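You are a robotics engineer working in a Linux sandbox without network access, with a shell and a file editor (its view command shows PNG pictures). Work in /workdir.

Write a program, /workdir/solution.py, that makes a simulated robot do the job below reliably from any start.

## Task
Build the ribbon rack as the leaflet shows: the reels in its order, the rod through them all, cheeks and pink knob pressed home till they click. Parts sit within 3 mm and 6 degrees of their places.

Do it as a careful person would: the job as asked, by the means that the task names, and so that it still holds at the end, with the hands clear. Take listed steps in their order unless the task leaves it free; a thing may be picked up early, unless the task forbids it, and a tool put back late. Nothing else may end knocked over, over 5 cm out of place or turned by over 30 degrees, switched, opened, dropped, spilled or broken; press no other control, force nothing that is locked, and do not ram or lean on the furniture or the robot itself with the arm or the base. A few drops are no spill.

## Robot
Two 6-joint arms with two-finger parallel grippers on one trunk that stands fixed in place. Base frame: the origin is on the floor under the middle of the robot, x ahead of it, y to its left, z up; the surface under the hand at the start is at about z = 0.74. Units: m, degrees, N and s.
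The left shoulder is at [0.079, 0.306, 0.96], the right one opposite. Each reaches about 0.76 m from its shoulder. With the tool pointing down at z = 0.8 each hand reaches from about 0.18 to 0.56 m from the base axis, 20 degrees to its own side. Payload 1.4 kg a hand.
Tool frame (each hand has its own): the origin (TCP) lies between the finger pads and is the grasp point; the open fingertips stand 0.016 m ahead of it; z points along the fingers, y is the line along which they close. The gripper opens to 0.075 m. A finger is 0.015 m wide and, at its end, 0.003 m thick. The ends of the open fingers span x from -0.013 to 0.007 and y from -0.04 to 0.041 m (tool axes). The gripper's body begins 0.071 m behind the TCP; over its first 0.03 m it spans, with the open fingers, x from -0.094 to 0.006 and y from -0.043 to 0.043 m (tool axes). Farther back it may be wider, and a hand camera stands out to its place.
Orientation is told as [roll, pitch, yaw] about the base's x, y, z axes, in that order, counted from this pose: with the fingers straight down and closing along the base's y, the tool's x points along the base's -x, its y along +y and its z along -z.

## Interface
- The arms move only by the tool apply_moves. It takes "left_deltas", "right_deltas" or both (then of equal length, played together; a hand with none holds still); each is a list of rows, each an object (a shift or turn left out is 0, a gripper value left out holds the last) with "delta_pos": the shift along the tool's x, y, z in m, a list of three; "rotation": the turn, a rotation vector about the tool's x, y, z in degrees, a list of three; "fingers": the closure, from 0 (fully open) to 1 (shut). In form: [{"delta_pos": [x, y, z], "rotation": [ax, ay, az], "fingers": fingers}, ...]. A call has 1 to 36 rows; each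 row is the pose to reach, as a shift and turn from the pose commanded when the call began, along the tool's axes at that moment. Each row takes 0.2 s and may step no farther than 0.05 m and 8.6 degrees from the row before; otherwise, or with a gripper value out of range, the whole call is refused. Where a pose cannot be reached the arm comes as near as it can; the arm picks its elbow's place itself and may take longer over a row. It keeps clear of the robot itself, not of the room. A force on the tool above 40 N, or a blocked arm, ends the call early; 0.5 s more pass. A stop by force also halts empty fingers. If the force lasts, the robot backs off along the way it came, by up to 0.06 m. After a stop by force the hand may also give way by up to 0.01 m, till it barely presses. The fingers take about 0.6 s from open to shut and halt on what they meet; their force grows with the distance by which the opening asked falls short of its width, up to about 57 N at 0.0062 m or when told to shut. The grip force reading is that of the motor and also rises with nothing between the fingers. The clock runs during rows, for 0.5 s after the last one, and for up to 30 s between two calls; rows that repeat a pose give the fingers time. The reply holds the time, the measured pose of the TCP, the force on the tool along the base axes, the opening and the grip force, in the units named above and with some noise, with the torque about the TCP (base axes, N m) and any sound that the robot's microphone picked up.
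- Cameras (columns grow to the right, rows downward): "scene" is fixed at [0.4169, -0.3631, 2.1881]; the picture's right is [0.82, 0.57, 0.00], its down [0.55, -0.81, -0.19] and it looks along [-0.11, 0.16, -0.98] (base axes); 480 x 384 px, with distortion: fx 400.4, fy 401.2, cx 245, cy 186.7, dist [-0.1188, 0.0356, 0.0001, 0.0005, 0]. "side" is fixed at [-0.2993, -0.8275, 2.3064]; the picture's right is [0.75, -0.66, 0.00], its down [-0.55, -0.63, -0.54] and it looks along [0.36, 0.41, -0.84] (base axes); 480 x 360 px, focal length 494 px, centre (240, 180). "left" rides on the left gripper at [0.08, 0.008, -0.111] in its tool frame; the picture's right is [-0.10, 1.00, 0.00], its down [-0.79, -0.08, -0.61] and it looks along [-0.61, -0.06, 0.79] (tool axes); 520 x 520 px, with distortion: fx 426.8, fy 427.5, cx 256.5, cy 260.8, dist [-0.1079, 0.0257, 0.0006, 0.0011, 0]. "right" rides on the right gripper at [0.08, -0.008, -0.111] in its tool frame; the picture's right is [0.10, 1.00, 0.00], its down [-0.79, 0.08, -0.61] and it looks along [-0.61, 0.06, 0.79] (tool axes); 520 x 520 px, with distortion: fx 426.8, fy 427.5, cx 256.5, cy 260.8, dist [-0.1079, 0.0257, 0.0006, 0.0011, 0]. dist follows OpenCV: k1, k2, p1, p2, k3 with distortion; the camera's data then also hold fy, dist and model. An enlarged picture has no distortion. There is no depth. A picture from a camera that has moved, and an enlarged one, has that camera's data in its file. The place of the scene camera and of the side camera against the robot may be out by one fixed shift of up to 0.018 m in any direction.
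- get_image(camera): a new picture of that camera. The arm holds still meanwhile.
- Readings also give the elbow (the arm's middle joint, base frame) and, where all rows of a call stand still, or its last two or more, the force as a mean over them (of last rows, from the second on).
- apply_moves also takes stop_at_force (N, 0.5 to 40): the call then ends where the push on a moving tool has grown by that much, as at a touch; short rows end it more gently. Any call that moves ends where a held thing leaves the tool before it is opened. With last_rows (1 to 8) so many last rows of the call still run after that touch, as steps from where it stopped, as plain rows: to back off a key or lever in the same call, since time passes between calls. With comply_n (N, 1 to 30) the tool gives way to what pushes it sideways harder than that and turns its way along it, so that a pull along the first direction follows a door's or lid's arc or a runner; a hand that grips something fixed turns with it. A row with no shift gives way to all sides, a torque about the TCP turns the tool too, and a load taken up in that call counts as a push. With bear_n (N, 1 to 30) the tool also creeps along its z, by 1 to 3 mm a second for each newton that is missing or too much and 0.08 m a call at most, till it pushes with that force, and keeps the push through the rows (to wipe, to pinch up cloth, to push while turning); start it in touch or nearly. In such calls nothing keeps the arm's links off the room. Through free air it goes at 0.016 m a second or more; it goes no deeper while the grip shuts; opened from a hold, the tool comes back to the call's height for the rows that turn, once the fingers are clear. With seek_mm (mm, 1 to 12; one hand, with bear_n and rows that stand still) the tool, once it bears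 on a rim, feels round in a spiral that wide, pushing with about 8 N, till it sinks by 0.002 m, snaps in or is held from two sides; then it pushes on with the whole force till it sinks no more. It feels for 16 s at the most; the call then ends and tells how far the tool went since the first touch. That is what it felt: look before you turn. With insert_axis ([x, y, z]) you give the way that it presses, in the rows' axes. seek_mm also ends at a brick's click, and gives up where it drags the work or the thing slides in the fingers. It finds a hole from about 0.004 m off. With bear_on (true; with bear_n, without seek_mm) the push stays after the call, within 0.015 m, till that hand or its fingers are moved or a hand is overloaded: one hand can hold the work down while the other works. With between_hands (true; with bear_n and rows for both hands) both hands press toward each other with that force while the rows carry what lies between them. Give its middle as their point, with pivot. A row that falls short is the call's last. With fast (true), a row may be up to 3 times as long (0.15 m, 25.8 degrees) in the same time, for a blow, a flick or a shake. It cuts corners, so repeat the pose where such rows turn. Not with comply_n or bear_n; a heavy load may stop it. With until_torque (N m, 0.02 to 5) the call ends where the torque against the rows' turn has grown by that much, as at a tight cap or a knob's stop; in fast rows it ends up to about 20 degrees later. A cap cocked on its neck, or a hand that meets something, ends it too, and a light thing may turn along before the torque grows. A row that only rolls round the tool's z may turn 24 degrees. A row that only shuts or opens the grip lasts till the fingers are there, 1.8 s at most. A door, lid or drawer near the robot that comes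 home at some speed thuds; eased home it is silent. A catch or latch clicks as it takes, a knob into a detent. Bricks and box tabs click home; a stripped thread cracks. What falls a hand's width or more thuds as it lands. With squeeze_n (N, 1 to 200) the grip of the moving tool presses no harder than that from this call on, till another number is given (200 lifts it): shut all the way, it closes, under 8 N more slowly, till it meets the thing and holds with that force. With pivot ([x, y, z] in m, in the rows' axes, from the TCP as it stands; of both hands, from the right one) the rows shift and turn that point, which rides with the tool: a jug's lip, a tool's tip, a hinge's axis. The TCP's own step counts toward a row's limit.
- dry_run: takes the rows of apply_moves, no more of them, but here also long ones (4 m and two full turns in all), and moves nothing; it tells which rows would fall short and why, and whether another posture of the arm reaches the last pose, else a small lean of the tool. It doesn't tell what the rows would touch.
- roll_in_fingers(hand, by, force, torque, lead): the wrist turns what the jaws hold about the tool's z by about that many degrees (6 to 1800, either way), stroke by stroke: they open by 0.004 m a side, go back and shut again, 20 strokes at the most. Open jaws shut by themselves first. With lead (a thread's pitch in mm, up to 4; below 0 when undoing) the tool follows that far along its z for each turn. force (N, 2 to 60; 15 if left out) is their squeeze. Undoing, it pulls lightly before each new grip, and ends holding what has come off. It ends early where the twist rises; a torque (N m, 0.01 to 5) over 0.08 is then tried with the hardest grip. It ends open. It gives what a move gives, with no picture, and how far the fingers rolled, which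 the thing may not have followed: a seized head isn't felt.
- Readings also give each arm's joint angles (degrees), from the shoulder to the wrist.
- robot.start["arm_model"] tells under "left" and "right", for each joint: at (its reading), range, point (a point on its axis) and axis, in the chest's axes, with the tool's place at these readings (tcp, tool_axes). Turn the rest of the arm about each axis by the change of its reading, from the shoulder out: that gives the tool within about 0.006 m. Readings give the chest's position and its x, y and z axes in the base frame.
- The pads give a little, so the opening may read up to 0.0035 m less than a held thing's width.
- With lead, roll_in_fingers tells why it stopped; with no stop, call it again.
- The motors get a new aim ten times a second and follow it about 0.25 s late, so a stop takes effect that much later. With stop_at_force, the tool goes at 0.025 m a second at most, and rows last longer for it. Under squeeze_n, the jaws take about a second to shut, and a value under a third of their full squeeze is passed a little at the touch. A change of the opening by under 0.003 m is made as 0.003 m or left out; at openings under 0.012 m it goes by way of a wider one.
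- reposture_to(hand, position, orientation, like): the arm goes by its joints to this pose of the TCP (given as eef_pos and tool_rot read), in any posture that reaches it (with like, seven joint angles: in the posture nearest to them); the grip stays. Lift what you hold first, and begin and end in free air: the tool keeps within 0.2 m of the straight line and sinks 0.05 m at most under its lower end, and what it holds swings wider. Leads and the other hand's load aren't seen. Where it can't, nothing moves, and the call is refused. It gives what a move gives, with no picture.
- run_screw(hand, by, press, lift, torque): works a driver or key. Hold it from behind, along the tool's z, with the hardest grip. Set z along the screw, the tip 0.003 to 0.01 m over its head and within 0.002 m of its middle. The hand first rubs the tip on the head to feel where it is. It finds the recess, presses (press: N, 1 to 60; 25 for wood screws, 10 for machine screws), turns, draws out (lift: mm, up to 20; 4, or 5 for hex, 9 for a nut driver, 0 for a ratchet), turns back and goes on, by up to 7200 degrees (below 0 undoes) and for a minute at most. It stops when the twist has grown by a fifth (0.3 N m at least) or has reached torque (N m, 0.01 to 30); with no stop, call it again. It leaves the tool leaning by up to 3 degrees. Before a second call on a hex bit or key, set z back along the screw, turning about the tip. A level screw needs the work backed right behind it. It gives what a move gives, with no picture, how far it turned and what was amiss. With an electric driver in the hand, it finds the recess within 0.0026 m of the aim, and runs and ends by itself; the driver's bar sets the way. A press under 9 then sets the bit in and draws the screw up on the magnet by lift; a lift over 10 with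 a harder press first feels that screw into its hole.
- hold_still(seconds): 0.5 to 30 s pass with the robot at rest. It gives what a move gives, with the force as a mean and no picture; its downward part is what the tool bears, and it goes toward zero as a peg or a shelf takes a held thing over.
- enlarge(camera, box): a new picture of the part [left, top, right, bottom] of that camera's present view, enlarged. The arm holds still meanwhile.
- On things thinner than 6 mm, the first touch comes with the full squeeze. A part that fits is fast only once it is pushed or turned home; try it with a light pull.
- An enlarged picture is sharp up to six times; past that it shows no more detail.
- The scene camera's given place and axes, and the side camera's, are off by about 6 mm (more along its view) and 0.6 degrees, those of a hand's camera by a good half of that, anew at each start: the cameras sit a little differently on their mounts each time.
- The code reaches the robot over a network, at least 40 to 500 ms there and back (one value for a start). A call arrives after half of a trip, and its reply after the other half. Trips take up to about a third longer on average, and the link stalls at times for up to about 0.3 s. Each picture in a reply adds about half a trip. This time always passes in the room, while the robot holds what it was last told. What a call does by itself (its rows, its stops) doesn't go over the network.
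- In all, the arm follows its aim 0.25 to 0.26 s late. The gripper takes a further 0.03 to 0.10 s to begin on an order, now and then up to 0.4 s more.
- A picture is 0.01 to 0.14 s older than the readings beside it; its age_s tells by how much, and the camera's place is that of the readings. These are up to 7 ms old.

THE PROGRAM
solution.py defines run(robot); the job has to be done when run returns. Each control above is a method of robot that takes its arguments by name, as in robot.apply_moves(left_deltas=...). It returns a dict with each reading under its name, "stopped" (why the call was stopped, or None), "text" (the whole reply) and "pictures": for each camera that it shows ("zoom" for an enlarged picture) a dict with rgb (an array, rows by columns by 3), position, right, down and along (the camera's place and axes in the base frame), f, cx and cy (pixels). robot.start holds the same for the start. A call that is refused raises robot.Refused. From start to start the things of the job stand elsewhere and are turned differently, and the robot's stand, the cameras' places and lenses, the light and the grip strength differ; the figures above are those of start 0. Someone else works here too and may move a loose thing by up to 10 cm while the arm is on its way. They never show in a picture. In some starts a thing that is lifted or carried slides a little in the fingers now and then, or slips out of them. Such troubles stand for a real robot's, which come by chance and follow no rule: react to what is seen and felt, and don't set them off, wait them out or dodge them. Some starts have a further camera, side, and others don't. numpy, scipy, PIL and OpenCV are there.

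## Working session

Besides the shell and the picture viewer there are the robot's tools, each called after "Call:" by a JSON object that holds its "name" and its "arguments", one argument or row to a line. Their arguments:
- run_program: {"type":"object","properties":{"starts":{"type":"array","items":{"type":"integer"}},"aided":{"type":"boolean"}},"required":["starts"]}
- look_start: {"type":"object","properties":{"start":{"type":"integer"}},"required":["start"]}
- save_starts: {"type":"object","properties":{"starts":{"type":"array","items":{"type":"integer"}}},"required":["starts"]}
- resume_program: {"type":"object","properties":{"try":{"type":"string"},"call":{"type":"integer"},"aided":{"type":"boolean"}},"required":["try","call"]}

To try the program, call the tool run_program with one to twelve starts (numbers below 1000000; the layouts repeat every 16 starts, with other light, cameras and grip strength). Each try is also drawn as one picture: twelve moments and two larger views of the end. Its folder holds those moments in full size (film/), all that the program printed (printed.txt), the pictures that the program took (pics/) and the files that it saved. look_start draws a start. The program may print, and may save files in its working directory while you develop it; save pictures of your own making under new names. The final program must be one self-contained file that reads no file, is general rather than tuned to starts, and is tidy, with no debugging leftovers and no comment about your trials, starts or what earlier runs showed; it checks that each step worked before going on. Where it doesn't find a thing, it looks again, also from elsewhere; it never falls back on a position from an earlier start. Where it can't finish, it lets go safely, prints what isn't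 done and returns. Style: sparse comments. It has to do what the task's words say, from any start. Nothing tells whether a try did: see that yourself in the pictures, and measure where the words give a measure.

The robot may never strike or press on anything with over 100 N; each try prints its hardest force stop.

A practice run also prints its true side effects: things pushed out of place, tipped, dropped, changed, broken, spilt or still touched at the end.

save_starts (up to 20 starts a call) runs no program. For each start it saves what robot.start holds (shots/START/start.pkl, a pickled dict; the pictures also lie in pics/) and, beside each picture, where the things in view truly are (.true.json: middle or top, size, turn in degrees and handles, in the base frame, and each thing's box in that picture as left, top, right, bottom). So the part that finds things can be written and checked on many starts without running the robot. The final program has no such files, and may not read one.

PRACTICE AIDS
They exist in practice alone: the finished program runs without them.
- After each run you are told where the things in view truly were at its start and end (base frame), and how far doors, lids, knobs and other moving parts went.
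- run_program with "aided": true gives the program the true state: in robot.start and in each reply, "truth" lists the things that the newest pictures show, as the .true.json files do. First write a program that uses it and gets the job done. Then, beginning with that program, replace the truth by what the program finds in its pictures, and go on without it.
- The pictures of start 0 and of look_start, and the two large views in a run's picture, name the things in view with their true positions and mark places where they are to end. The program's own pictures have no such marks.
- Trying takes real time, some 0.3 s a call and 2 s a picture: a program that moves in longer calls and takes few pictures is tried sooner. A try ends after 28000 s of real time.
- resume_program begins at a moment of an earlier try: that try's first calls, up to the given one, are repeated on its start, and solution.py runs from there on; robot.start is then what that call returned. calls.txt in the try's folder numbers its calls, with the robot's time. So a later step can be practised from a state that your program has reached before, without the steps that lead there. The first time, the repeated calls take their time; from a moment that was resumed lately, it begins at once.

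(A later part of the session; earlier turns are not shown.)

```bash
cd /workdir/dev && cat cell.py
```

```text
# ---------------------------------------------------------------- the work place

LIFT = 0.07 * Z
CARRY = 0.085
# A held part mostly stays as it was in the fingers, but it may have slid.
IN_HAND = [doubt((0.5, 0.15, 0.5), (0.2, 0.8, 0.2)), doubt((5, 0.5, 5), (1, 10, 1))] + 2 * [doubt((11, 0.5, 11), (1, 14, 1))]
SEATED, LAID, FALLEN = round_part(1, 1.2), doubt((2.5, 2.5, 0.5), (0.2, 0.2, 3)), doubt(3, 4)


def raised(T, mm):
    return at(z=mm) @ T


def poised(tool, mm):
    """A tool pose drawn back upward, in the plane of the fingers."""
    return pose(unit(Z - tool[:3, 1] * tool[2, 1]) * mm * MM) @ tool


def miss(goal, T):
    return np.linalg.norm(goal[:3, 3] - T[:3, 3]) / MM


def cheapest(options, otherwise):
    """The best of some (cost, ...), if any is possible."""
    options = [option for option in options if np.isfinite(option[0])]
    if not options:
        raise Setback(otherwise)
    return min(options, key=lambda option: option[0])


class Part(Thing):
    """seat is the part's place on the base, and entry the way from there to where it is set on, in mm."""

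    def __init__(self, name, solids, parent, local, errors, kind, seat, entry=(0, 0, 0)):
        super().__init__(parent.world, name, solids, parent, local, errors)
        self.kind, self.seat, self.entry = kind, seat, np.array(entry) * MM
        self.points, self.skin = wire(solids, 8), skin(solids, self.world.random)
        self.middle = self.skin[0].mean(0)
        self.fitted = self.clicked = self.lost = self.well_held = False
        self.presses = 0

    def ways(self, base):
        """Where the hand must be able to go from the seat. A cheek is tilted outward and back on its way in."""
        tilts = [0.03 * np.sign(self.seat[1, 3]) * base[:3, 1], -0.04 * base[:3, 0]] * (self.kind is CHEEK)
        return [LIFT + base[:3, :3] @ self.entry] + tilts

    def haul(self, spot):
        """The cost of carrying the part to a spot. Swinging a long part round takes it over the table's edge."""
        size = np.ptp(self.points[:, 1])
        return miss(spot, self.T) / 300 + 25 * size * np.linalg.norm(spot[:3, 1] - self.T[:3, 1]) ** 2

    def pivot(self):
        return pose() if isinstance(self.parent, Hand) else pose(self.local[:3, 3])


class Cell(Rig):
    def __init__(self, robot):
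        super().__init__(robot)
        world, away = self.world, flat(5, 0, 0)
        self.table = world.table
        self.base = Thing(world, 'base', base_solids(), self.table, away)
        frame = Thing(world, 'frame board', frame_board_solids(), self.table, away)
        reels = Thing(world, 'reel board', reel_board_solids(), self.table, away)
        self.stands = [self.base, frame, reels]
        self.cheeks = [Part(name + ' cheek', cheek_solids(), frame, at(60, side * 50, 53.3), doubt(0.5, 1), CHEEK,
                            at(0, side * SLOT_Y, AXIS_Z)) for name, side in (('right', -1), ('left', 1))]
        self.reels = [Part(colour + ' reel', reel_solids(colour), reels, at(*CRADLES[colour], 35), round_part(0.6, 1), REEL,
                           at(0, (2 - k) * PITCH, 47.8)) for k, colour in enumerate(ORDER)]
        self.rod = Part('rod', rod_solids(), frame, at(-90, 106.5, 34), round_part((0.7, 2, 0.5), 0.3), ROD,
                        at(0, 104.5, AXIS_Z), (0, 228, 0))
        self.knob = Part('knob', knob_solids(), frame, at(-12, -60, 24), round_part(1, 1), KNOB,
                         at(0, -107, AXIS_Z), (0, -35, 0))
        self.parts = self.cheeks + self.reels + [self.rod, self.knob]
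        self.outline = np.zeros((0, 2))
        self.setbacks = 0

    def other(self, hand):
        return self.right if hand is self.left else self.left

    # Going about

    def relief(self, *without):
        things = [t for t in self.stands + [p for p in self.parts if not p.lost] if t.parent not in self.hands]
        return Relief(self.table.T[2, 3], [t for t in things if t not in without], self.outline)

    def aloft(self, hand, tool):
        """The tool pose raised till the hand and its load pass over everything."""
        points = hand_points(float(OPENING))
        if hand.held:
            points = np.vstack([points, apply(hand.held.local, hand.held.points)])
        return pose(Z * max(0, self.table.T[2, 3] + CARRY - apply(tool, points)[:, 2].min())) @ tool

    def journey(self, hand, goal):
        """A joint path up, across at a safe height, and down to the goal."""
        path = hand.line(hand.q, self.aloft(hand, hand.T), 16)
        end = hand.nearest(self.aloft(hand, goal))
        count = int(max(np.abs(end - path[-1]).max() / (6 * DEG), miss(goal, hand.T) / 30)) + 1
        for q in np.linspace(path[-1], end, count + 1)[1:]:
            path.append(hand.nearest(self.aloft(hand, hand.chain.forward(q + hand.offset))))
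        return path + hand.line(path[-1], goal, 12)

    def park(self, *hands):
        goals = {hand: pose((0.25, hand.sign * 0.55, 0.95)) @ grip(hand.sign * 30) for hand in hands}
        paths = {hand: self.journey(hand, goal) for hand, goal in goals.items() if miss(goal, hand.T) > 40}
        if paths:
            self.follow(paths, rest=2)

    def travel(self, hand, goal, alone=True, **options):
        if alone:
            self.park(self.other(hand))
        self.follow({hand: self.journey(hand, goal)}, **options)

    def behold(self, hand, point, yaws, leans, reach, alone=True):
        """Takes a hand to where its camera has a point in the free part of its picture, reach mm off."""
        back = pose(-hand.mount[:3, 3] - reach * MM * unit([-0.36, 0, 1]))
        tools = np.array([pose(point) @ grip(yaw, lean) @ back for lean in leans for yaw in yaws])
        strain = hand.strain(tools)
        if np.isfinite(strain.min()):
            self.travel(hand, tools[strain.argmin()], alone)
        return self.picture(hand.camera)

    # Looking

    def zoom(self, camera, centre, radius):
        view, seen = camera.overview, apply(inv(camera.T), centre)
        half = min(radius * MM * view.f[0] / abs(seen[2]), view.height / 2 - 1) * np.array([view.width / view.height, 1])
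        middle = np.clip(view.project(seen), half, np.array([view.width, view.height]) - half)
        return self.picture(camera, np.r_[middle - half, middle + half])

    def track(self, view, thing):
        """Tracks a thing together with what it lies on and what lies on that. Returns its support."""
        stand = thing.parent if thing.parent in self.stands else thing
        self.world.track(view, [stand] + [part for part in stand.children() if not part.lost])
        return thing.support or 0

    def refit(self, view, thing, doubts, enough):
        """Tracks a thing under growing doubts till its support is enough. A far fit must be clearly better."""
        start, was, fits = self.world.state(), thing.local, []
        for errors in doubts:
            self.world.restore(start)
            thing.loosen(errors)
            support = self.track(view, thing)
            far = min(np.linalg.norm(gap_of(was, thing.local) / doubt(100, 70)), 0.22)
            fits.append((support - (0.05 + far) * bool(fits), self.world.state()))
            if support > enough:
                break
        self.world.restore(max(fits, key=lambda fit: fit[0])[1])
        return (thing.support or 0) > FOUND

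    def check(self, view, thing):
        if thing is self.rod and thing.fitted:
            thing = self.base  # little shows of the seated rod
        if not self.refit(view, thing, [np.zeros(6), 4 * thing.slack], 0.65):
            thing.lost = True
            raise Setback(f'the {thing.name} is not where it was')

    def look(self, hand, thing, doubts=IN_HAND):
        """Checks and corrects a thing with a hand's camera, and sees how the hand's load sits in the fingers."""
        view = self.picture(hand.camera)
        self.check(view, thing)
        if hand.held:
            self.refit(view, hand.held, doubts, 0.85)
        return view

    def pin(self, thing, camera, local, errors):
        """Sets a thing on the table where a camera saw it, so that it shares that camera's error."""
        thing.put(self.table, local, upright(3, 1))
        thing.loosen(upright(300, 30))
        G = thing.motion_on(camera)[[0, 1, 5]] / errors[[0, 1, 5], None]
        self.world.update(G.T @ G, np.zeros(G.shape[1]))

    def from_above(self, point, reach):
        """A picture of a point by the camera of a free hand on that side."""
        hand = min(self.hands, key=lambda hand: bool(hand.held) - hand.sign * point[1])
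        heading = np.degrees(np.arctan2(*(point - hand.chain.pillar)[1::-1]))
        return self.behold(hand, point, heading + np.array([0, 40, -40, 80, -80]), (0, -10, 15, 30, 45), reach)

    def outlooks(self):
        for camera in self.fixed:
            yield self.picture(camera)
        for y in (0, 0.3, -0.3):
            yield self.from_above(np.array([0.47, y, TABLE_Z]), 420)

    def locate(self, stand):
        for view in self.outlooks():
            place, score = likely_place(view, stand, np.arange(-60, 61, 6))
            say('candidate', stand.name, round(score * 100), place[:2, 3] * 1000, round(yaw_of(place) / DEG))  #dbg
            if score > 0.5:
                self.pin(stand, view.camera, place, upright(5, 3))
                self.track(view, stand)
                if self.track(self.zoom(view.camera, stand.T[:3, 3], 190), stand) > FOUND:
                    self.outline = np.vstack([self.outline, apply(stand.T, stand.solids[0].points)[:, :2]])
                    return
        raise Setback(f'the {stand.name} is nowhere to be seen')

    def traces(self, part, relief):
        """Places where a lost part may be, with the clues to them: where it was, then wherever its colours show."""
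        was = apply(part.T, part.middle)
        yield np.r_[was[:2], relief.top[relief.index(was)]], []
        tiles = [np.array([x, y, TABLE_Z]) for x in (0.36, 0.6) for y in np.arange(-0.6, 0.61, 0.24)]
        for camera in self.fixed + [None]:
            for tile in sorted(tiles, key=lambda tile: np.linalg.norm(tile - was)):
                if camera:
                    self.park(*self.hands)
                clues = [Clues(self.zoom(camera, tile, 190) if camera else self.from_above(tile, 400), part, relief)]
                place, score = resting_pose(part, clues, relief, clues[0].spots(4000))
                say('seek', part.name, tile[:2] * 1000, round(100 * score), place[:3, 3] * 1000, place[:3, 1] * 10);show_clues(clues, place)  #dbg
                if score > 0.15:
                    yield apply(place, part.middle), clues

    def seek(self, part):
        """Finds a lost part again and makes sure of it with a hand's camera."""
        relief, last = self.relief(), (part.parent, part.local, part.slack)
        for point, clues in self.traces(part, relief):
            view = self.from_above(point, 340 if part is self.rod else 260)
            self.track(view, min(self.stands, key=lambda stand: miss(pose(point), stand.T)))
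            close = Clues(view, part, relief)
            spots = np.vstack([close.spots(2000), point + self.world.random.normal(size=(2000, 3)) * 0.01])
            place, score = resting_pose(part, clues + [close], relief, spots)
            say('  close', round(100 * score), place[:3, 3] * 1000, place[:3, 1] * 10);show_clues([close], place)  #dbg
            part.lost = False
            for parent, local, errors in (last, (self.table, inv(self.table.T) @ place, FALLEN)):
                part.put(parent, local, errors)
                if self.track(view, part) > 0.6 and close.score(part.T[None])[0] > 0.6 * score and self.rests(part, relief):
                    say('  found', parent.name, part.T[:3, 3] * 1000, part.T[:3, 1] * 10)  #dbg
                    part.fitted = part.fitted and parent is self.base
                    return
            part.put(*last)
            part.lost = True
        raise Setback(f'the {part.name} is nowhere to be seen')

    def rests(self, part, relief):
        points = apply(part.T, part.points)
        return (points[:, 2] - relief.top[relief.index(points)]).min() < 8 * MM

    def tell_ends(self, view, knob):
        """The knob's outline is alike both ways round; its hole shows as a dark middle."""
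        eye = unit(view.camera.on(knob)[:3, 3])
        if abs(eye[1]) > 0.3:
            middle, rim = (view.colours(view.project(apply(knob.on(view.camera), MM * np.array(
                lathe([(12 * np.sign(eye[1]), radius)]))))).mean() for radius in (2, 8))
            say('  ends', eye[1] * 10, middle / rim * 10)  #dbg
            if (middle < 0.86 * rim) != (eye[1] > 0):
                knob.local = knob.local @ spin(Z, 180)
                raise Setback('the knob lies the other way round')

    def survey(self):
        self.park(*self.hands)
        for stand in self.stands:
            self.locate(stand)
        for hand in self.hands:
            if not hand.held:
                self.world.track(self.picture(hand.camera), [hand])
        for part in self.parts:
            if part.lost and part.parent not in self.hands:
                self.seek(part)

    # Choosing grips

    def holds(self, hand, part, place, ways, relief=None, taking=True):
        """For each of the part's grips: the cost of holding it so at a place, and the best spin for that."""
        widths = part.kind.widths
        cost = rate(hand, place @ part.kind.holds, ways, relief, [opened(widths)] + [widths + 3] * taking)
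        return cost.min(0), cost.argmin(0)

    def seat_costs(self, hand, part, base, relief=None):
        return part.kind.seating + np.min([self.holds(hand, part, base @ part.seat @ flip, part.ways(base), relief, False)[0] + extra
                                           for flip, extra in part.kind.flips], 0)

    def turned(self, hand, place, ways, flips, relief):
        """The cost of setting the held part at a place, and the turn that leaves it the same there and suits the hand."""
        part = hand.held
        turns = np.array([flip @ turn for flip, _ in flips for turn in part.kind.spins])
        cost = rate(hand, place @ turns @ inv(part.local), ways, relief, [opened(round(hand.gap))])
        cost += np.repeat([extra for _, extra in flips], len(part.kind.spins))
        return cost.min(), turns[cost.argmin()]

    def in_lane(self, points):
        """Whether points lie where the rod and the knob are led in."""
        x, y, _ = apply(inv(self.base.T), points).T / MM
        return ((np.abs(x) < 40) & (y > -190)).any()

    def spots(self, part, relief):
        """Some poses in which the part could be laid on a free, flat top."""
        random, spots = np.random.default_rng(self.setbacks), []
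        high, low = relief.widen(12), -relief.widen(12, -relief.top)
        level = relief.within & (high - low < 1 * MM) & (high < self.table.T[2, 3] + 0.012)
        for x, y in random.uniform(self.outline.min(0), self.outline.max(0), (20000, 2)):
            rest = part.kind.rests[random.integers(len(part.kind.rests))]
            yaw = random.uniform(-np.pi, np.pi) * random.choice((1, 0.3))
            index = relief.index(np.array([x, y]))
            if level[index] and len(spots) < 500:
                spot = flat(x, y, yaw, relief.top[index]) @ rest
                points = apply(spot, part.points)
                if level[relief.index(points)].all() and not (part is self.knob and self.in_lane(points)):
                    spots.append(spot)
        return spots

    def onward(self, part, spot, there, relief=None):
        """Each hand's grip costs at a spot, and the least cost of going on from there to the seat."""
        middle = {hand: self.holds(hand, part, spot, [LIFT], relief)[0] + part.kind.costs for hand in self.hands}
        return middle, min(min((middle[hand] + there[hand]).min(), 30 + middle[hand].min()) for hand in there)

    def route(self, part, direct=True):
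        """The hand, hold and width with which to take a part, and whether that grip can seat it."""
        kind, relief = part.kind, self.relief(part)
        here = {hand: self.holds(hand, part, part.T, [LIFT], relief) for hand in self.hands}
        there = {hand: self.seat_costs(hand, part, self.base.T, relief) + kind.costs for hand in self.hands_for(part)}

        def best(onward):
            costs = {hand: here[hand][0] + cost for hand, cost in onward.items()}
            hand = min(costs, key=lambda hand: costs[hand].min())
            k = costs[hand].argmin()
            return costs[hand][k], hand, kind.holds[here[hand][1][k], k], kind.widths[k]

        def by_way_of(spot, relief=None):
            middle, rest = self.onward(part, spot, there, relief)
            cost, *choice = best(middle)
            return cost + rest + 4 + part.haul(spot), *choice, False

        options = [(*best(there), True)] if direct else []
        if not direct or options[0][0] > 12:
            spots = sorted(self.spots(part, relief), key=lambda spot: by_way_of(spot)[0])
            options += [by_way_of(spot, relief) for spot in spots[:25]]
        cost, *choice = cheapest(options, f'no hand can take the {part.name}')
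        say('route', part.name, round(options[0][0], 1), round(cost, 1), choice[0].name, tool_words(part.T @ choice[1]), choice[2], choice[3])  #dbg
        return choice

    def hands_for(self, part):
        return {self.rod: [self.left], self.knob: [self.right]}.get(part, self.hands)

    # Taking and laying

    def grasp(self, hand, thing, hold, width, alone=True):
        self.travel(hand, poised(thing.T @ hold, 65), alone, gap=opened(width))
        view = self.look(hand, thing)
        if thing is self.knob:
            self.tell_ends(view, thing)
        for _ in range(3):
            self.move(hand, poised(thing.T @ hold, 32), 10)
            self.look(hand, thing)
            self.move(hand, thing.T @ hold, 6)
            say('  reach', mmdeg(gap_of(thing.T @ hold, hand.T)))  #dbg
            if miss(thing.T @ hold, hand.T) < 3.5:
                break
        hand.shut = True
        self.set_gap(hand, 0)
        say('grasped', thing.name, hand.gap, mmdeg(gap_of(thing.T @ hold, hand.T)))  #dbg
        if abs(hand.gap - width + 1) > 3.5:
            thing.lost = True
            raise Setback(f'the fingers missed the {thing.name}')

    def hold(self, hand, part, hold, width, alone=True):
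        self.grasp(hand, part, hold, width, alone)
        if part.parent is not self.table:
            part.parent.loosen(upright(1.5, 0.7))
        local = part.on(hand)
        local[1, 3] = inv(hold)[1, 3]
        part.put(hand, local, doubt((1, 0.4, 1), 1))
        hand.held = part

    def regrip(self, part):
        """Takes hold of a part where it sits in the rack."""
        options = []
        for hand in self.hands_for(part):
            costs, spins = self.holds(hand, part, part.T, [LIFT], self.relief(part))
            costs += part.kind.costs + part.kind.seating
            k = costs.argmin()
            options.append((costs[k], hand, part.kind.holds[spins[k], k], part.kind.widths[k]))
        _, hand, hold, width = cheapest(options, f'the {part.name} is out of reach')
        self.hold(hand, part, hold, width, alone=part is not self.rod)
        return hand

    def withdraw(self, hand):
        """Lifts the held part clear, after drawing it out of the rack if it sticks in it."""
        part = hand.held
        if part.entry.any():
            offset = part.on(self.base)[:3, 3] - part.seat[:3, 3]
            share = offset @ part.entry / (part.entry @ part.entry)
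            if -0.2 < share < 1 and np.hypot(offset[0], offset[2]) < 0.015 and part.on(self.base)[1, 1] > 0.95:
                self.move(hand, pose(part.T[:3, :3] @ part.entry * (1 - share)) @ hand.T, 5)
        self.move(hand, raised(hand.T, 18), 5, rest=0)

    def take(self, part, direct=True):
        hand, hold, width, part.well_held = self.route(part, direct)
        self.hold(hand, part, hold, width)
        part.fitted = False
        self.withdraw(hand)

    def release(self, hand, *place):
        """Opens the fingers and draws them away; place is the (parent, pose, errors) in which their load is left."""
        part, hand.held = hand.held, None
        if part:
            part.put(*place)
        self.relax(hand)
        self.set_gap(hand, opened(hand.gap - 4))
        hand.shut = False
        hand.loosen(np.full(6, 0.2 * DEG))
        self.move(hand, poised(hand.T, 40), 8)

    def lay(self, hand):
        """Lays the held part down so that it can be taken on to its seat."""
        part, relief = hand.held, self.relief()
        there = {hand: self.seat_costs(hand, part, self.base.T, relief) + part.kind.costs for hand in self.hands_for(part)}

        def by_way_of(spot, relief=None, drop=0):
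            cost, turn = self.turned(hand, raised(spot, drop), [LIFT], part.kind.flips[:1], relief)
            if np.isfinite(cost):
                cost += min(self.onward(part, spot, there, relief)[1], 60) + part.haul(spot) + drop
            return cost, spot @ turn

        spots = sorted(self.spots(part, relief), key=lambda spot: by_way_of(spot)[0])
        cost, spot = cheapest([by_way_of(spot, relief, drop) for spot in spots[:40] for drop in (2, 7, 15)],
                              f'there is no place to lay the {part.name}')
        say('lay', part.name, round(cost, 1), spot[:3, 3] * 1000, spot[:3, 1] * 10, tool_words(spot @ inv(part.local)))  #dbg
        below = min(self.stands, key=lambda stand: miss(spot, stand.T))
        spot = inv(below.T) @ spot

        def tool(height):
            return raised(below.T @ spot @ inv(part.local), height)

        self.travel(hand, tool(30))
        view = self.picture(hand.camera)
        self.track(view, below)
        self.refit(view, part, IN_HAND, 0.85)
        self.move(hand, tool(8), 6, rest=0)
        self.feed(hand, [(tool(-4), 0 * Z)], 2)
        laid = inv(self.table.T) @ below.T @ spot
        laid[:2, 3] = part.on(self.table)[:2, 3]
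        self.release(hand, self.table, laid, LAID)
        self.look(hand, part)
        say('laid', part.name, mmdeg(gap_of(below.T @ spot, part.T)))  #dbg

    def fetch(self, part):
        """Gets a part into a hand, in a grip that can seat it."""
        for _ in range(5):
            for hand in self.hands:
                if hand.held is part and part.well_held:
                    return hand
                if hand.held:
                    self.lay(hand)
            self.take(part)
        raise Setback(f'no grip on the {part.name} suits its place')
```

```bash
cd /workdir/dev && cat arm.py
```

```text
# ---------------------------------------------------------------- moving soft arms

FRICTION = np.radians([0.62, 0.6, 0.95, 1.25, 1.3, 0.75])
FRICTION_PER_METRE = np.radians([0, 2.7, 0, 0, 0, 0])
BACKLASH = np.radians([0.2, 0.11, 0.04, 0.07, 0.12, 0.02])
SAG = np.radians([0, -0.27, -0.08, 0, 0, 0])
STIFFNESS = np.array([80.0, 80, 80, 10, 10, 10])
OPENING = 75


class Setback(Exception):
    """A step that did not work out."""


class Hand(Thing):
    """The true joint angles are q + offset. A moving joint trails its aim by sag + way * friction."""

    def __init__(self, world, side, start):
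        self.chain = Chain(start['arm_model'][side], pose(start['chest position']))
        self.sign = 1 if side == 'left' else -1
        self.q = np.radians(start[side + '_joint angles'])[JOINTS]
        self.aim, self.offset, self.way = self.q, np.zeros(6), np.zeros(6)
        self.sag, self.rubbing = SAG, FRICTION
        self.held, self.shut = None, False
        super().__init__(world, side, errors=np.radians([1.3, 1.3, 1.3, 1.8, 1.8, 2.5]))
        self.read(start)
        self.aim = self.reading
        self.mount = inv(self.chain.forward(self.reading)) @ View(start['pictures'][side]).T
        self.camera = Thing(world, side, parent=self, local=self.mount, errors=doubt((2.3, 2.3, 4), 0.22))
        self.camera.overview = View(start['pictures'][side], self.camera)

    @property
    def T(self):
        return self.chain.forward(self.q + self.offset)

    def motion(self):
        _, axes, points = self.chain.frames(self.q + self.offset)
        M = np.zeros((6, len(self.world.P)))
        M[:, self.slot] = np.vstack([np.cross(points, axes).T, axes.T])
        return M

    def shift(self, step):
        self.offset = self.offset + step

    def note(self, reading):
        self.reading = self.chain.solve(reading)
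        q = self.reading - BACKLASH * np.tanh((self.aim - self.reading) / (0.3 * DEG))
        self.loosen(0.3 * DEG * np.sqrt(min(1, np.abs(q - self.q).max() / (15 * DEG))) * np.ones(6))
        self.q = q

    def read(self, reply):
        rotation = Rotation.from_euler('xyz', reply[self.name + '_tool_rot'], degrees=True).as_matrix() @ DOWNWARD
        self.note(pose(reply[self.name + '_eef_pos'], rotation))
        self.gap = reply[self.name + '_finger_gap'] / MM
        self.solids = hand_solids(round(self.gap * 2) / 2, self.sign)

    def emptied(self):
        return bool(self.held) and self.gap < 6

    def room(self, q):
        """Degrees left to the nearest limit; the elbow is kept well bent."""
        room = np.minimum(q - self.chain.limits[:, 0], self.chain.limits[:, 1] - q) / DEG
        return np.minimum(room.min(-1), (q[..., 2] / DEG - 32) / 2)

    def strain(self, goals):
        room = self.room(self.chain.postures(goals) - self.offset)
        ahead, aside, above = np.moveaxis(np.abs((goals @ self.mount[:, 3])[..., :3]) - np.abs(self.chain.pillar), -1, 0)
        off_trunk = np.hypot(ahead, np.maximum(aside, 0)) > np.where(above > -0.03, 0.11, 0.135)
        return np.where((room > 5) & off_trunk, (np.maximum(18 - room, 0) / 8) ** 2, np.inf)

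    def nearest(self, goals):
        low, high = self.chain.limits.T + [[2.5 * DEG], [-2.5 * DEG]]
        return np.clip(self.chain.postures(goals) - self.offset, low, high)

    def line(self, start, goal, step):
        """Joint readings that lead from the readings start to the goal in a straight line."""
        here = self.chain.forward(start + self.offset)
        gap = gap_of(here, goal)
        count = int(max(np.linalg.norm(gap[:3]) / (step * MM), np.linalg.norm(gap[3:]) / (min(6, 0.6 * step) * DEG))) + 1
        path = self.nearest(np.array([here @ nudge(gap * k / count) for k in range(1, count + 1)]))
        return list(path + start + self.offset - self.chain.postures(here))

    def friction(self, q):
        return self.rubbing + FRICTION_PER_METRE * self.chain.reach(q)

    def aims(self, path):
        """Aims that lead each joint along a path by as much as its friction holds it back."""
        way = np.clip((self.aim - self.q - self.sag) / self.friction(self.q), -1, 1)
        stuck, aims = self.q, []
        for q, following in zip(path, list(path[1:]) + [path[-1]]):
            moving = np.abs(following - stuck) > 0.12 * DEG
            way, stuck = np.where(moving, np.sign(following - stuck), way), np.where(moving, q, stuck)
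            aims.append(q + self.sag + way * self.friction(q))
        self.way = way
        return aims

    def learn(self, pace):
        """Corrects sag and friction by where the joints have come to rest, unless something held them up."""
        error = self.aim - self.q - self.sag - self.way * self.friction(self.q)
        say('     lag', self.name, error / DEG * 10, pace / DEG * self.way)  #dbg
        if np.abs(error).max() < 1.2 * DEG:
            error = 0.12 * error * ((0.08 * DEG < pace) & (pace < 1.5 * DEG))
            self.sag, self.rubbing = self.sag + error, self.rubbing + error * self.way

    def give(self, force):
        """How far the aim must lie beyond the joints for the tool to push with this force."""
        return force @ self.chain.jacobian(self.q + self.offset) / STIFFNESS

    def rise(self):
        """By how many mm the free tool rises for each newton of a push along x, y and z."""
        return self.give(np.eye(3)) @ self.chain.jacobian(self.q + self.offset)[2] / MM

    def within_limits(self, aims):
        return np.clip(aims, *(self.chain.limits + [0.5 * DEG, -0.5 * DEG]).T)

    def rows(self, aims):
        origin = self.chain.forward(self.aim)
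        gaps = [gap_of(origin, self.chain.forward(aim)) for aim in aims]
        return [{'delta_pos': gap[:3].tolist(), 'rotation': np.degrees(gap[3:]).tolist()} for gap in gaps]

    def stride(self, a, b):
        gap = gap_of(self.chain.forward(a), self.chain.forward(b))
        return max(np.linalg.norm(gap[:3]) / 0.045, np.linalg.norm(gap[3:]) / (7.8 * DEG))


class Rig:
    def __init__(self, robot):
        self.robot, self.world = robot, World()
        self.left, self.right = self.hands = [Hand(self.world, side, robot.start) for side in ('left', 'right')]
        self.fixed, self.clicking = [], None
        for name in ('scene', 'side'):
            if name in robot.start['pictures']:
                camera = Thing(self.world, name, local=View(robot.start['pictures'][name]).T, errors=doubt(11, 0.5))
                camera.overview = View(robot.start['pictures'][name], camera)
                self.fixed.append(camera)

    def ask(self, control, **arguments):
        """Calls the robot. A snap tells that the part being pressed has gone home, a pop that it has come out again."""
        try:
            reply = getattr(self.robot, control)(**arguments)
        except self.robot.Refused as refusal:
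            raise Setback(refusal) from None
        sounds = re.findall('snap|click|pop', ' '.join(re.findall('^heard.*', reply['text'], re.MULTILINE)))
        if sounds and self.clicking:
            self.clicking.clicked, self.clicking.fitted = True, sounds[-1] != 'pop'
        return reply

    def picture(self, camera, region=None):
        if region is None:
            view = View(self.ask('get_image', camera=camera.name)['pictures'][camera.name], camera)
        else:
            view = View(self.ask('enlarge', camera=camera.name, box=[int(b) for b in region])['pictures']['zoom'], camera)
        if camera.parent:
            camera.parent.note(view.T @ inv(camera.parent.mount))
        return view

    def play(self, plans, rest=3, gap=None):
        """Plays lists of joint aims, one for each hand; gap is the opening to ask of their fingers."""
        count = max(len(aims) for aims in plans.values())
        plans = {hand: [hand.aim] + list(aims) + [aims[-1]] * (count - len(aims) + rest) for hand, aims in plans.items()}
        rows = {hand: [] for hand in plans}
        for k in range(count + rest):
            parts = int(max(hand.stride(*aims[k:k + 2]) for hand, aims in plans.items())) + 1
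            for hand, aims in plans.items():
                rows[hand] += list(np.linspace(aims[k], aims[k + 1], parts + 1)[1:])
        fingers = {} if gap is None else {'fingers': float(np.clip(1 - gap / OPENING, 0, 1))}
        for first in range(0, max(map(len, rows.values())), 36):
            self.send({hand: hand.within_limits(aims[first:first + 36]) for hand, aims in rows.items()}, fingers)

    def send(self, plans, fingers):
        reply = self.ask('apply_moves', **{hand.name + '_deltas': [dict(row, **fingers) for row in hand.rows(aims)]
                                           for hand, aims in plans.items()})
        for hand in self.hands:
            hand.read(reply)
        for hand, aims in plans.items():
            hand.aim = aims[-1]
        if reply['stopped'] or 'out of reach' in reply['text']:
            short = max(np.abs(hand.aim - hand.q).max() for hand in plans) > 2.5 * DEG
            for hand in plans:
                self.reset(hand, reply)
            if reply['stopped'] or short:
                raise Setback(reply['stopped'] or 'a pose was out of reach')
        for hand in self.hands:
            if hand.emptied():
                raise Setback(f'the {hand.held.name} has left the fingers')

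    def reset(self, hand, reply):
        """After a stop the robot's aim is unknown; this sets it to where the hand is."""
        hand.aim = hand.reading
        with suppress(Setback):
            hand.read(self.ask('reposture_to', hand=hand.name, position=list(reply[hand.name + '_eef_pos']),
                               orientation=list(reply[hand.name + '_tool_rot']), like=list(reply[hand.name + '_joint angles'])))

    def follow(self, paths, rest=3, gap=None):
        """Takes hands along joint paths through free air."""
        tails = {hand: ([hand.q] + path)[-4:] for hand, path in paths.items()}
        self.play({hand: hand.aims(path) for hand, path in paths.items()}, rest, gap)
        for hand, tail in tails.items():
            if rest >= 3:
                hand.learn(np.abs(tail[-1] - tail[0]) / (len(tail) - 1))

    def move(self, hand, goal, step, **options):
        self.follow({hand: hand.line(hand.q, goal, step)}, **options)

    def feed(self, hand, stages, step, **options):
        """Leads a hand through stages of (pose, force to push with), in touch with the work."""
        path, forces = [hand.q], [np.zeros(3)]
        for goal, force in stages:
            leg = hand.line(path[-1], goal, step)
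            path += leg
            forces += list(np.linspace(forces[-1], force, len(leg) + 1)[1:])
        self.play({hand: hand.aims(path[1:]) + hand.give(np.array(forces[1:]))}, **options)

    def relax(self, *hands):
        self.play({hand: np.linspace(hand.aim, hand.q + hand.sag, 4)[1:] for hand in hands}, rest=0)

    def set_gap(self, hand, gap):
        self.play({hand: [hand.aim]}, rest=2, gap=gap)
```

```bash
cd /workdir/dev && cat geo.py shapes.py see.py
```

```text
import re
from contextlib import suppress
from functools import lru_cache

import numpy as np
import cv2
from scipy.spatial import ConvexHull
from scipy.spatial.transform import Rotation

MM = 0.001
DEG = np.pi / 180
X, Y, Z = np.eye(3)


# ---------------------------------------------------------------- geometry

def unit(v):
    return np.asarray(v, float) / np.linalg.norm(v)


def turn(vector):
    return cv2.Rodrigues(np.asarray(vector, float))[0]


def turn_of(matrix):
    return Rotation.from_matrix(matrix[:3, :3]).as_rotvec()


def pose(position=(0, 0, 0), rotation=None):
    T = np.eye(4)
    T[:3, 3] = position
    if rotation is not None:
        T[:3, :3] = rotation
    return T


def inv(T):
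    return pose(-T[:3, :3].T @ T[:3, 3], T[:3, :3].T)


def apply(T, points):
    return np.asarray(points, float) @ T[:3, :3].T + T[:3, 3]


def spin(axis, degrees):
    return pose(rotation=turn(unit(axis) * degrees * DEG))


def flat(x, y, yaw, z=0.0):
    return pose((x, y, z), turn(Z * yaw))


def yaw_of(T):
    return np.arctan2(T[1, 0] - T[0, 1], T[0, 0] + T[1, 1])


def nudge(step):
    return pose(step[:3], turn(step[3:]))


def gap_of(A, B):
    """Shift and turn from pose A to pose B, along A's axes."""
    D = inv(A) @ B
    return np.r_[D[:3, 3], turn_of(D)]


def adjoint(T):
    R = T[:3, :3]
    return np.block([[R, np.cross(T[:3, 3], R.T).T], [np.zeros((3, 3)), R]])


def at(x=0.0, y=0.0, z=0.0):
    return pose(np.array([x, y, z]) * MM)


def square_up(matrix):
    U, _, V = np.linalg.svd(matrix)
    return U @ V


class Solid:
    """A convex piece of one material, less any convex holes."""

    def __init__(self, points, material, holes=(), tracked=True):
        self.points = np.asarray(points, float) * MM
        self.material, self.holes, self.tracked = material, holes, tracked
        hull = ConvexHull(self.points)
        planes = hull.equations
        self.planes = planes[np.unique(planes.round(5) + 0.0, axis=0, return_index=True)[1]]
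        ends, normals = [], []
        for i, (corners, around) in enumerate(zip(hull.simplices, hull.neighbors)):
            for k, j in enumerate(around):
                if j > i and planes[i, :3] @ planes[j, :3] < 0.9999:
                    ends.append(self.points[np.delete(corners, k)])
                    normals.append([planes[i, :3], planes[j, :3]])
        self.ends, self.normals = np.array(ends), np.array(normals)
        self.sharp = (self.normals[:, 0] * self.normals[:, 1]).sum(1) < 0.85
        self.centre = (self.points.min(0) + self.points.max(0)) / 2
        self.radius = np.linalg.norm(self.points - self.centre, axis=1).max()

    def span(self, eye, rays):
        rate = rays @ self.planes[:, :3].T
        rate[np.abs(rate) < 1e-12] = 1e-12
        t = -(self.planes[:, :3] @ eye + self.planes[:, 3]) / rate
        enter, leave = np.where(rate < 0, t, -np.inf), np.where(rate > 0, t, np.inf)
        return enter.max(1), leave.min(1), self.planes[enter.argmax(1), :3], self.planes[leave.argmin(1), :3]

    def cast(self, eye, rays):
        near, far, normal, _ = self.span(eye, rays)
        for hole in self.holes:
            h_near, h_far, _, h_normal = hole.span(eye, rays)
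            inside = (h_near <= near + 1e-6) & (near < h_far)
            near = np.where(inside, h_far, near)
            normal = np.where(inside[:, None], -h_normal, normal)
        return np.where((near < far - 1e-6) & (near > 0), near, np.inf), normal

    def outline(self, eye):
        facing = ((eye - self.ends[:, :1]) * self.normals).sum(2) > 0
        keep = np.where(self.sharp, facing.any(1), facing[:, 0] != facing[:, 1])
        return np.concatenate([self.ends[keep]] + [h.ends[h.sharp] for h in self.holes])


def box(x, y, z):
    return [(a, b, c) for a in x for b in y for c in z]


def slab(profile, y):
    """An x-z profile drawn out along y."""
    return [(a, b, c) for a, c in profile for b in y]


def lathe(profile, sides=32):
    """A profile of (y, radius) turned about y."""
    angles = np.arange(sides) * 2 * np.pi / sides
    return [(r * np.cos(a), y, r * np.sin(a)) for y, r in profile for a in angles]


def both(half):
    return -half, half
# ---------------------------------------------------------------- the kit, in mm
# Axes of the base and the boards: x away from the robot, y to the left, z up from the table.
# Every part has its origin on the rod's axis, which is its y.

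COLOURS = {'table': (185, 168, 135), 'felt': (92, 100, 110), 'pine': (200, 160, 105), 'walnut': (115, 75, 52),
           'ruler': (215, 195, 100), 'pink': (200, 85, 115), 'card': (200, 195, 180), 'hand': (48, 48, 48),
           'red': (175, 40, 42), 'yellow': (205, 160, 35), 'green': (55, 130, 65), 'blue': (50, 100, 175),
           'purple': (115, 60, 150), 'unknown': (170, 160, 140), 'masked': (128, 128, 128)}
MATERIALS = list(COLOURS)
TONES = np.log(np.array(list(COLOURS.values())) + 8.0)

TABLE_Z = 0.74
ORDER = ['red', 'yellow', 'green', 'blue', 'purple']
AXIS_Z, SLOT_Y, PITCH = 51, 89, 33.9
CRADLES = {'red': (60, -75), 'purple': (60, 0), 'green': (60, 75), 'yellow': (-60, -40), 'blue': (-60, 40)}


def shifted(points, x=0, y=0, z=0):
    return np.array(points, float) + [x, y, z]


def bore(y0, y1, radius, material):
    return Solid(lathe([(min(y0, y1) - 0.001, radius), (max(y0, y1) + 0.001, radius)], 20), material)


def base_solids():
    slots = [Solid(box(both(13.3), (s * 83.7, s * 94.3), (7, 20.001)), 'walnut') for s in (-1, 1)]
    wedges = [slab([(s * 7.7, 20), (s * 21, 30.8), (s * 25.2, 30.8), (s * 25.2, 20)], both(83.4)) for s in (-1, 1)]
    dividers = [shifted(box(both(20), both(1.5), (20, 39)), y=k * PITCH) for k in (-1.5, -0.5, 0.5, 1.5)]
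    return [Solid(box(both(55), both(115), (3, 20)), 'walnut', slots),
            Solid(box((-51, -37), both(101.5), (20, 20.2)), 'ruler')] + [Solid(p, 'walnut') for p in wedges + dividers]


def board_solids():
    return [Solid(box(both(135), both(135), (0, 8)), 'pine'), Solid(box(both(130), both(130), (8, 8.3)), 'felt')]


def frame_board_solids():
    slots = [Solid(shifted(box(both(13.8), both(5.8), (9, 22.301)), 60, y), 'walnut') for y in (-50, 50)]
    return board_solids() + [Solid(box((30, 90), both(85), (8, 22.3)), 'walnut', slots),
                             Solid(box((-25, 1), (-75, -45), (8, 16)), 'walnut', tracked=False)] + \
        [Solid(shifted(box(both(10), both(5), (8, 32)), -90, y), 'walnut') for y in (-75, 60)]


def reel_board_solids():
    solids = board_solids()
    for x, y in CRADLES.values():
        for s in (-1, 1):
            solids += [Solid(shifted(box(both(23), (s * 15.5, s * 18.7), (8, 26)), x, y), 'walnut'),
                       Solid(shifted(box((s * 17, s * 25), both(15.5), (8, 18)), x, y), 'walnut', tracked=False)]
    return solids


def cheek_solids():
    arc = [(24 * np.cos(a), 21 * np.sin(a)) for a in np.linspace(0, np.pi, 11)]
    return [Solid(slab(arc + [(-24, -31), (24, -31)], both(4.9)), 'pine', [bore(-4.9, 4.9, 6, 'pine')]),
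            Solid(box(both(13), both(4.9), (-43, -31)), 'pine')]


def reel_solids(colour):
    def disc(y0, y1, radius, material, hole):
        return Solid(lathe([(y0, radius), (y1, radius)]), material, [bore(y0, y1, hole, material)])
    return [disc(-13.4, 13.4, 25.5, colour, 8)] + \
        [solid for s in (-1, 1) for solid in (disc(s * 13.4, s * 15, 26, 'card', 8), disc(s * 15, s * 15.1, 21, colour, 12.5))]


def rod_solids():
    return [Solid(lathe([(-216.5, 2.7), (-207.5, 5), (-11, 5)], 20), 'pine'),
            Solid(lathe([(-11, 10.5), (-9.5, 12), (7.5, 12), (10.5, 9)], 24), 'pine')]


def knob_solids():
    holes = [bore(-5, 10.8, 5, 'pink'), Solid(lathe([(10.8, 5), (12.001, 6.2)], 20), 'pink')]
    return [Solid(lathe([(-12, 9.2), (-9.2, 12), (10, 12), (12, 10)], 24), 'pink', holes)]


@lru_cache(maxsize=None)
def hand_solids(gap, mirror):
    """The gripper in its tool frame; only the fingers' outlines are exact."""
    rings = [box((-6.2, 5.8), (0, 2.8), (16,)), box((-26.2, 5.9), (0, 7.5), (-10.8,)),
             box((-72, 6.4), (5, 23.5), (-50.6,)), box((-86.7, 6.6), (4.6, 24.7), (-61.5,))]
    fingers = [Solid(shifted(a + b, y=gap / 2) * [1, s, 1], 'hand') for s in (-1, 1) for a, b in zip(rings, rings[1:])]
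    return fingers + [Solid(shifted(box((-20, 4.6), (-35.1, 24.7), (-69, -61.9)), y=gap / 2) * [1, mirror, 1], 'hand'),
                      Solid(box((-94, -2.2), both(48), (-90, -69)), 'hand', tracked=False),
                      Solid(box((-80, -8), both(36), (-200, -90)), 'masked', tracked=False)]




# ---------------------------------------------------------------- seeing

class View:
    """A picture with its lens; T is the camera's place as the robot reports it."""

    def __init__(self, picture, camera=None):
        self.camera = camera
        self.rgb = np.asarray(picture['rgb'])
        self.height, self.width = self.rgb.shape[:2]
        self.f = np.array([picture['f'], picture.get('fy', picture['f'])], float)
        self.c = np.array([picture['cx'], picture['cy']], float) - 0.5
        self.dist = np.array(picture.get('dist', np.zeros(5)), float)
        self.T = pose(picture['position'], square_up(np.array([picture[k] for k in ('right', 'down', 'along')]).T))
        self.smooth = cv2.GaussianBlur(self.rgb.astype(np.float32), (0, 0), 0.8)

    def project(self, points):
        """Pixels of points given in the camera's frame."""
        x, y = np.moveaxis(points[..., :2] / np.maximum(points[..., 2:], 1e-3), -1, 0)
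        k1, k2, p1, p2, _ = self.dist
        r2 = np.minimum(x * x + y * y, 1.5)
        gain = 1 + k1 * r2 + k2 * r2 * r2
        return np.stack([x * gain + 2 * p1 * x * y + p2 * (r2 + 2 * x * x),
                         y * gain + 2 * p2 * x * y + p1 * (r2 + 2 * y * y)], -1) * self.f + self.c

    def rays(self, pixels):
        pixels = np.asarray(pixels, float)
        points = np.concatenate([(pixels - self.c) / self.f, np.ones(pixels.shape[:-1] + (1,))], -1)
        for _ in range(6):
            points[..., :2] += (pixels - self.project(points)) / self.f
        return points / np.linalg.norm(points, axis=-1, keepdims=True)

    def inside(self, pixels, margin=0):
        return ((pixels >= margin) & (pixels <= np.array([self.width, self.height]) - 1 - margin)).all(-1)

    def colours(self, pixels):
        grid = pixels.reshape(len(pixels), -1, 2).astype(np.float32)
        found = cv2.remap(self.smooth, grid[..., 0], grid[..., 1], cv2.INTER_LINEAR, borderMode=cv2.BORDER_REPLICATE)
        return found.reshape(pixels.shape[:-1] + (3,))


def cast(bodies, rays):
    """Depth, normal and material met by rays; bodies are (solids, pose in the camera's frame)."""
    depth, normals = np.full(len(rays), np.inf), np.zeros((len(rays), 3))
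    material = np.full(len(rays), MATERIALS.index('unknown'))
    for solids, T in bodies:
        eye, local = inv(T)[:3, 3], rays @ T[:3, :3]
        for solid in solids:
            to = solid.centre - eye
            near = np.flatnonzero(to @ to - (local @ to) ** 2 < solid.radius ** 2)
            if len(near):
                t, normal = solid.cast(eye, local[near])
                first = t < depth[near]
                hit = near[first]
                depth[hit], normals[hit] = t[first], normal[first] @ T[:3, :3].T
                material[hit] = MATERIALS.index(solid.material)
    return depth, normals, material


def dimmed(tones, share):
    """Logarithmic colours in which brightness, which shadows change, counts for less by this share."""
    return tones - share * (tones @ np.full((3, 1), 1 / 3, np.float32))


def likeness(before, after, change, vague, share):
    """How much the steps between two colours are like the expected ones, from 0 to 1; one row for each edge point."""
    step = dimmed(np.log((after + 8) / (before + 8)), share[:, None, None].astype(np.float32))
    size = np.sqrt(np.einsum('nkc,nkc->nk', step, step))
    match = np.einsum('nkc,nc->nk', step, change.astype(np.float32)) / np.maximum(size, 1e-6)
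    size = size * np.where(vague[:, None], 0.7, np.clip((match - 0.1) / 0.6, 0, 1))
    return size ** 2 / (size ** 2 + 0.14 ** 2)


def offset_slopes(view, points, normals):
    n = normals * view.f
    return np.c_[n, -(n * points[:, :2]).sum(1) / points[:, 2]] / points[:, 2:]


class Edges:
    """Points on the edges of one body that should show in a view, with the change of colour across each."""

    def __init__(self, view, solids, T, others, up, spacing=5):
        self.view = view
        eye = inv(T)[:3, 3]
        ends = np.concatenate([s.outline(eye) for s in solids if s.tracked])
        seen = apply(T, ends)
        ahead = (seen[..., 2] > 0.01).any(1)
        ends, seen = ends[ahead], seen[ahead]
        length = np.linalg.norm(np.cross(seen[:, 0], seen[:, 1]), axis=1) / (seen.mean(1) ** 2).sum(1) * view.f[0]
        total = np.cumsum(np.minimum(length, 4000))
        marks = np.arange(spacing / 2, total[-1] if len(total) else 0, spacing)
        index = np.searchsorted(total, marks)
        part = (total[index] - marks) / np.minimum(length, 4000)[index]
        tangent = ends[index, 1] - ends[index, 0]
        points = ends[index, 0] + tangent * part[:, None]
        seen = apply(T, points)
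        keep = view.inside(view.project(seen), -40) & (seen[:, 2] > 0.02)
        self.points, self.tangent, seen = points[keep], tangent[keep], seen[keep]
        pixels, normal = self.place(T)
        reach = np.linalg.norm(seen, axis=1)
        sides = view.rays(pixels + np.array([-0.3, 0.3, -2.5, 2.5])[:, None, None] * normal)
        depth, normals, material = (a.reshape(4, len(pixels), *a.shape[1:])
                                    for a in cast([(solids, T)] + others, sides.reshape(-1, 3)))
        shade = np.log(0.62 + 0.38 * normals @ up)
        slack = 0.2 * MM + 1.5 * reach / view.f[0]
        behind = (np.minimum(depth, 9) - reach)[:2] * np.maximum(np.abs((normals * sides).sum(2))[:2], 0.06)
        keep = (np.abs(behind) < slack).any(0) & (behind > -2 * slack).all(0)
        flatness = (normals[0] * normals[1]).sum(1) * (material[0] == material[1])
        keep &= flatness < 0.85
        plain = TONES[material]
        keep &= (np.linalg.norm(plain[:2] - plain[2:], axis=2) <= 0.4 * np.linalg.norm(plain[0] - plain[1], axis=1)).all(0)
        keep &= (material != MATERIALS.index('masked')).all(0)
        unknown = (material[:2] == MATERIALS.index('unknown')).any(0)
        share = np.minimum(3 * np.linalg.norm(dimmed(plain[1] - plain[0], 1), axis=1), 0.7) * ~unknown
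        change = dimmed(plain[1] - plain[0] + ((shade[1] - shade[0]) * (1 - share))[:, None], share[:, None])
        size = np.linalg.norm(change, axis=1)
        vague = unknown | (flatness > 0.5) | (size < 0.25 - 0.2 * share)
        self.points, self.tangent = self.points[keep], self.tangent[keep]
        self.change = (change / np.maximum(size, 1e-6)[:, None])[keep]
        self.vague, self.share = vague[keep], share[keep]
        self.weight = np.where(material[0] != material[1], 1.0, 0.6)[keep]

    def place(self, T):
        pixels = self.view.project(apply(T, self.points))
        along = self.view.project(apply(T, self.points + 0.01 * self.tangent)) - pixels
        along /= np.maximum(np.linalg.norm(along, axis=1, keepdims=True), 1e-9)
        return pixels, along[:, ::-1] * [-1, 1]

    def match(self, T, reach):
        """For each point: its pixel, its normal, the offset to the nearest fitting edge and that edge's worth."""
        pixels, normal = self.place(T)
        steps = np.arange(-reach - 2, reach + 3)
        line = pixels[:, None] + steps[None, :, None] * normal[:, None]
        side = 1.2 * normal[:, None, ::-1] * [-1, 1]
        colours = sum(self.view.colours(line + k * side) for k in (-1, 0, 1)) / 3
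        slope = np.linalg.norm(colours[:, 2:] - colours[:, :-2], axis=2)
        worth = likeness(colours[:, :-4], colours[:, 4:], self.change, self.vague, self.share)
        left, middle, right = slope[:, :-2], slope[:, 1:-1], slope[:, 2:]
        worth = worth * ((middle >= left) & (middle >= right) & self.view.inside(line[:, 2:-2], 2))
        best = (worth * middle ** 0.5 * np.exp(-(steps[2:-2] / (1.1 * reach)) ** 2)).argmax(1)
        a, b, c, worth = (v[np.arange(len(best)), best] for v in (left, middle, right, worth))
        offset = best - reach + np.clip(0.5 * (c - a) / np.maximum(2 * b - a - c, 1e-6), -0.5, 0.5)
        return pixels, normal, offset, worth

    def slopes(self, T, normal):
        """Change of each point's offset with a small shift and turn of the body."""
        across = offset_slopes(self.view, apply(T, self.points), normal) @ T[:3, :3]
        return np.c_[across, np.cross(self.points, across)]
```

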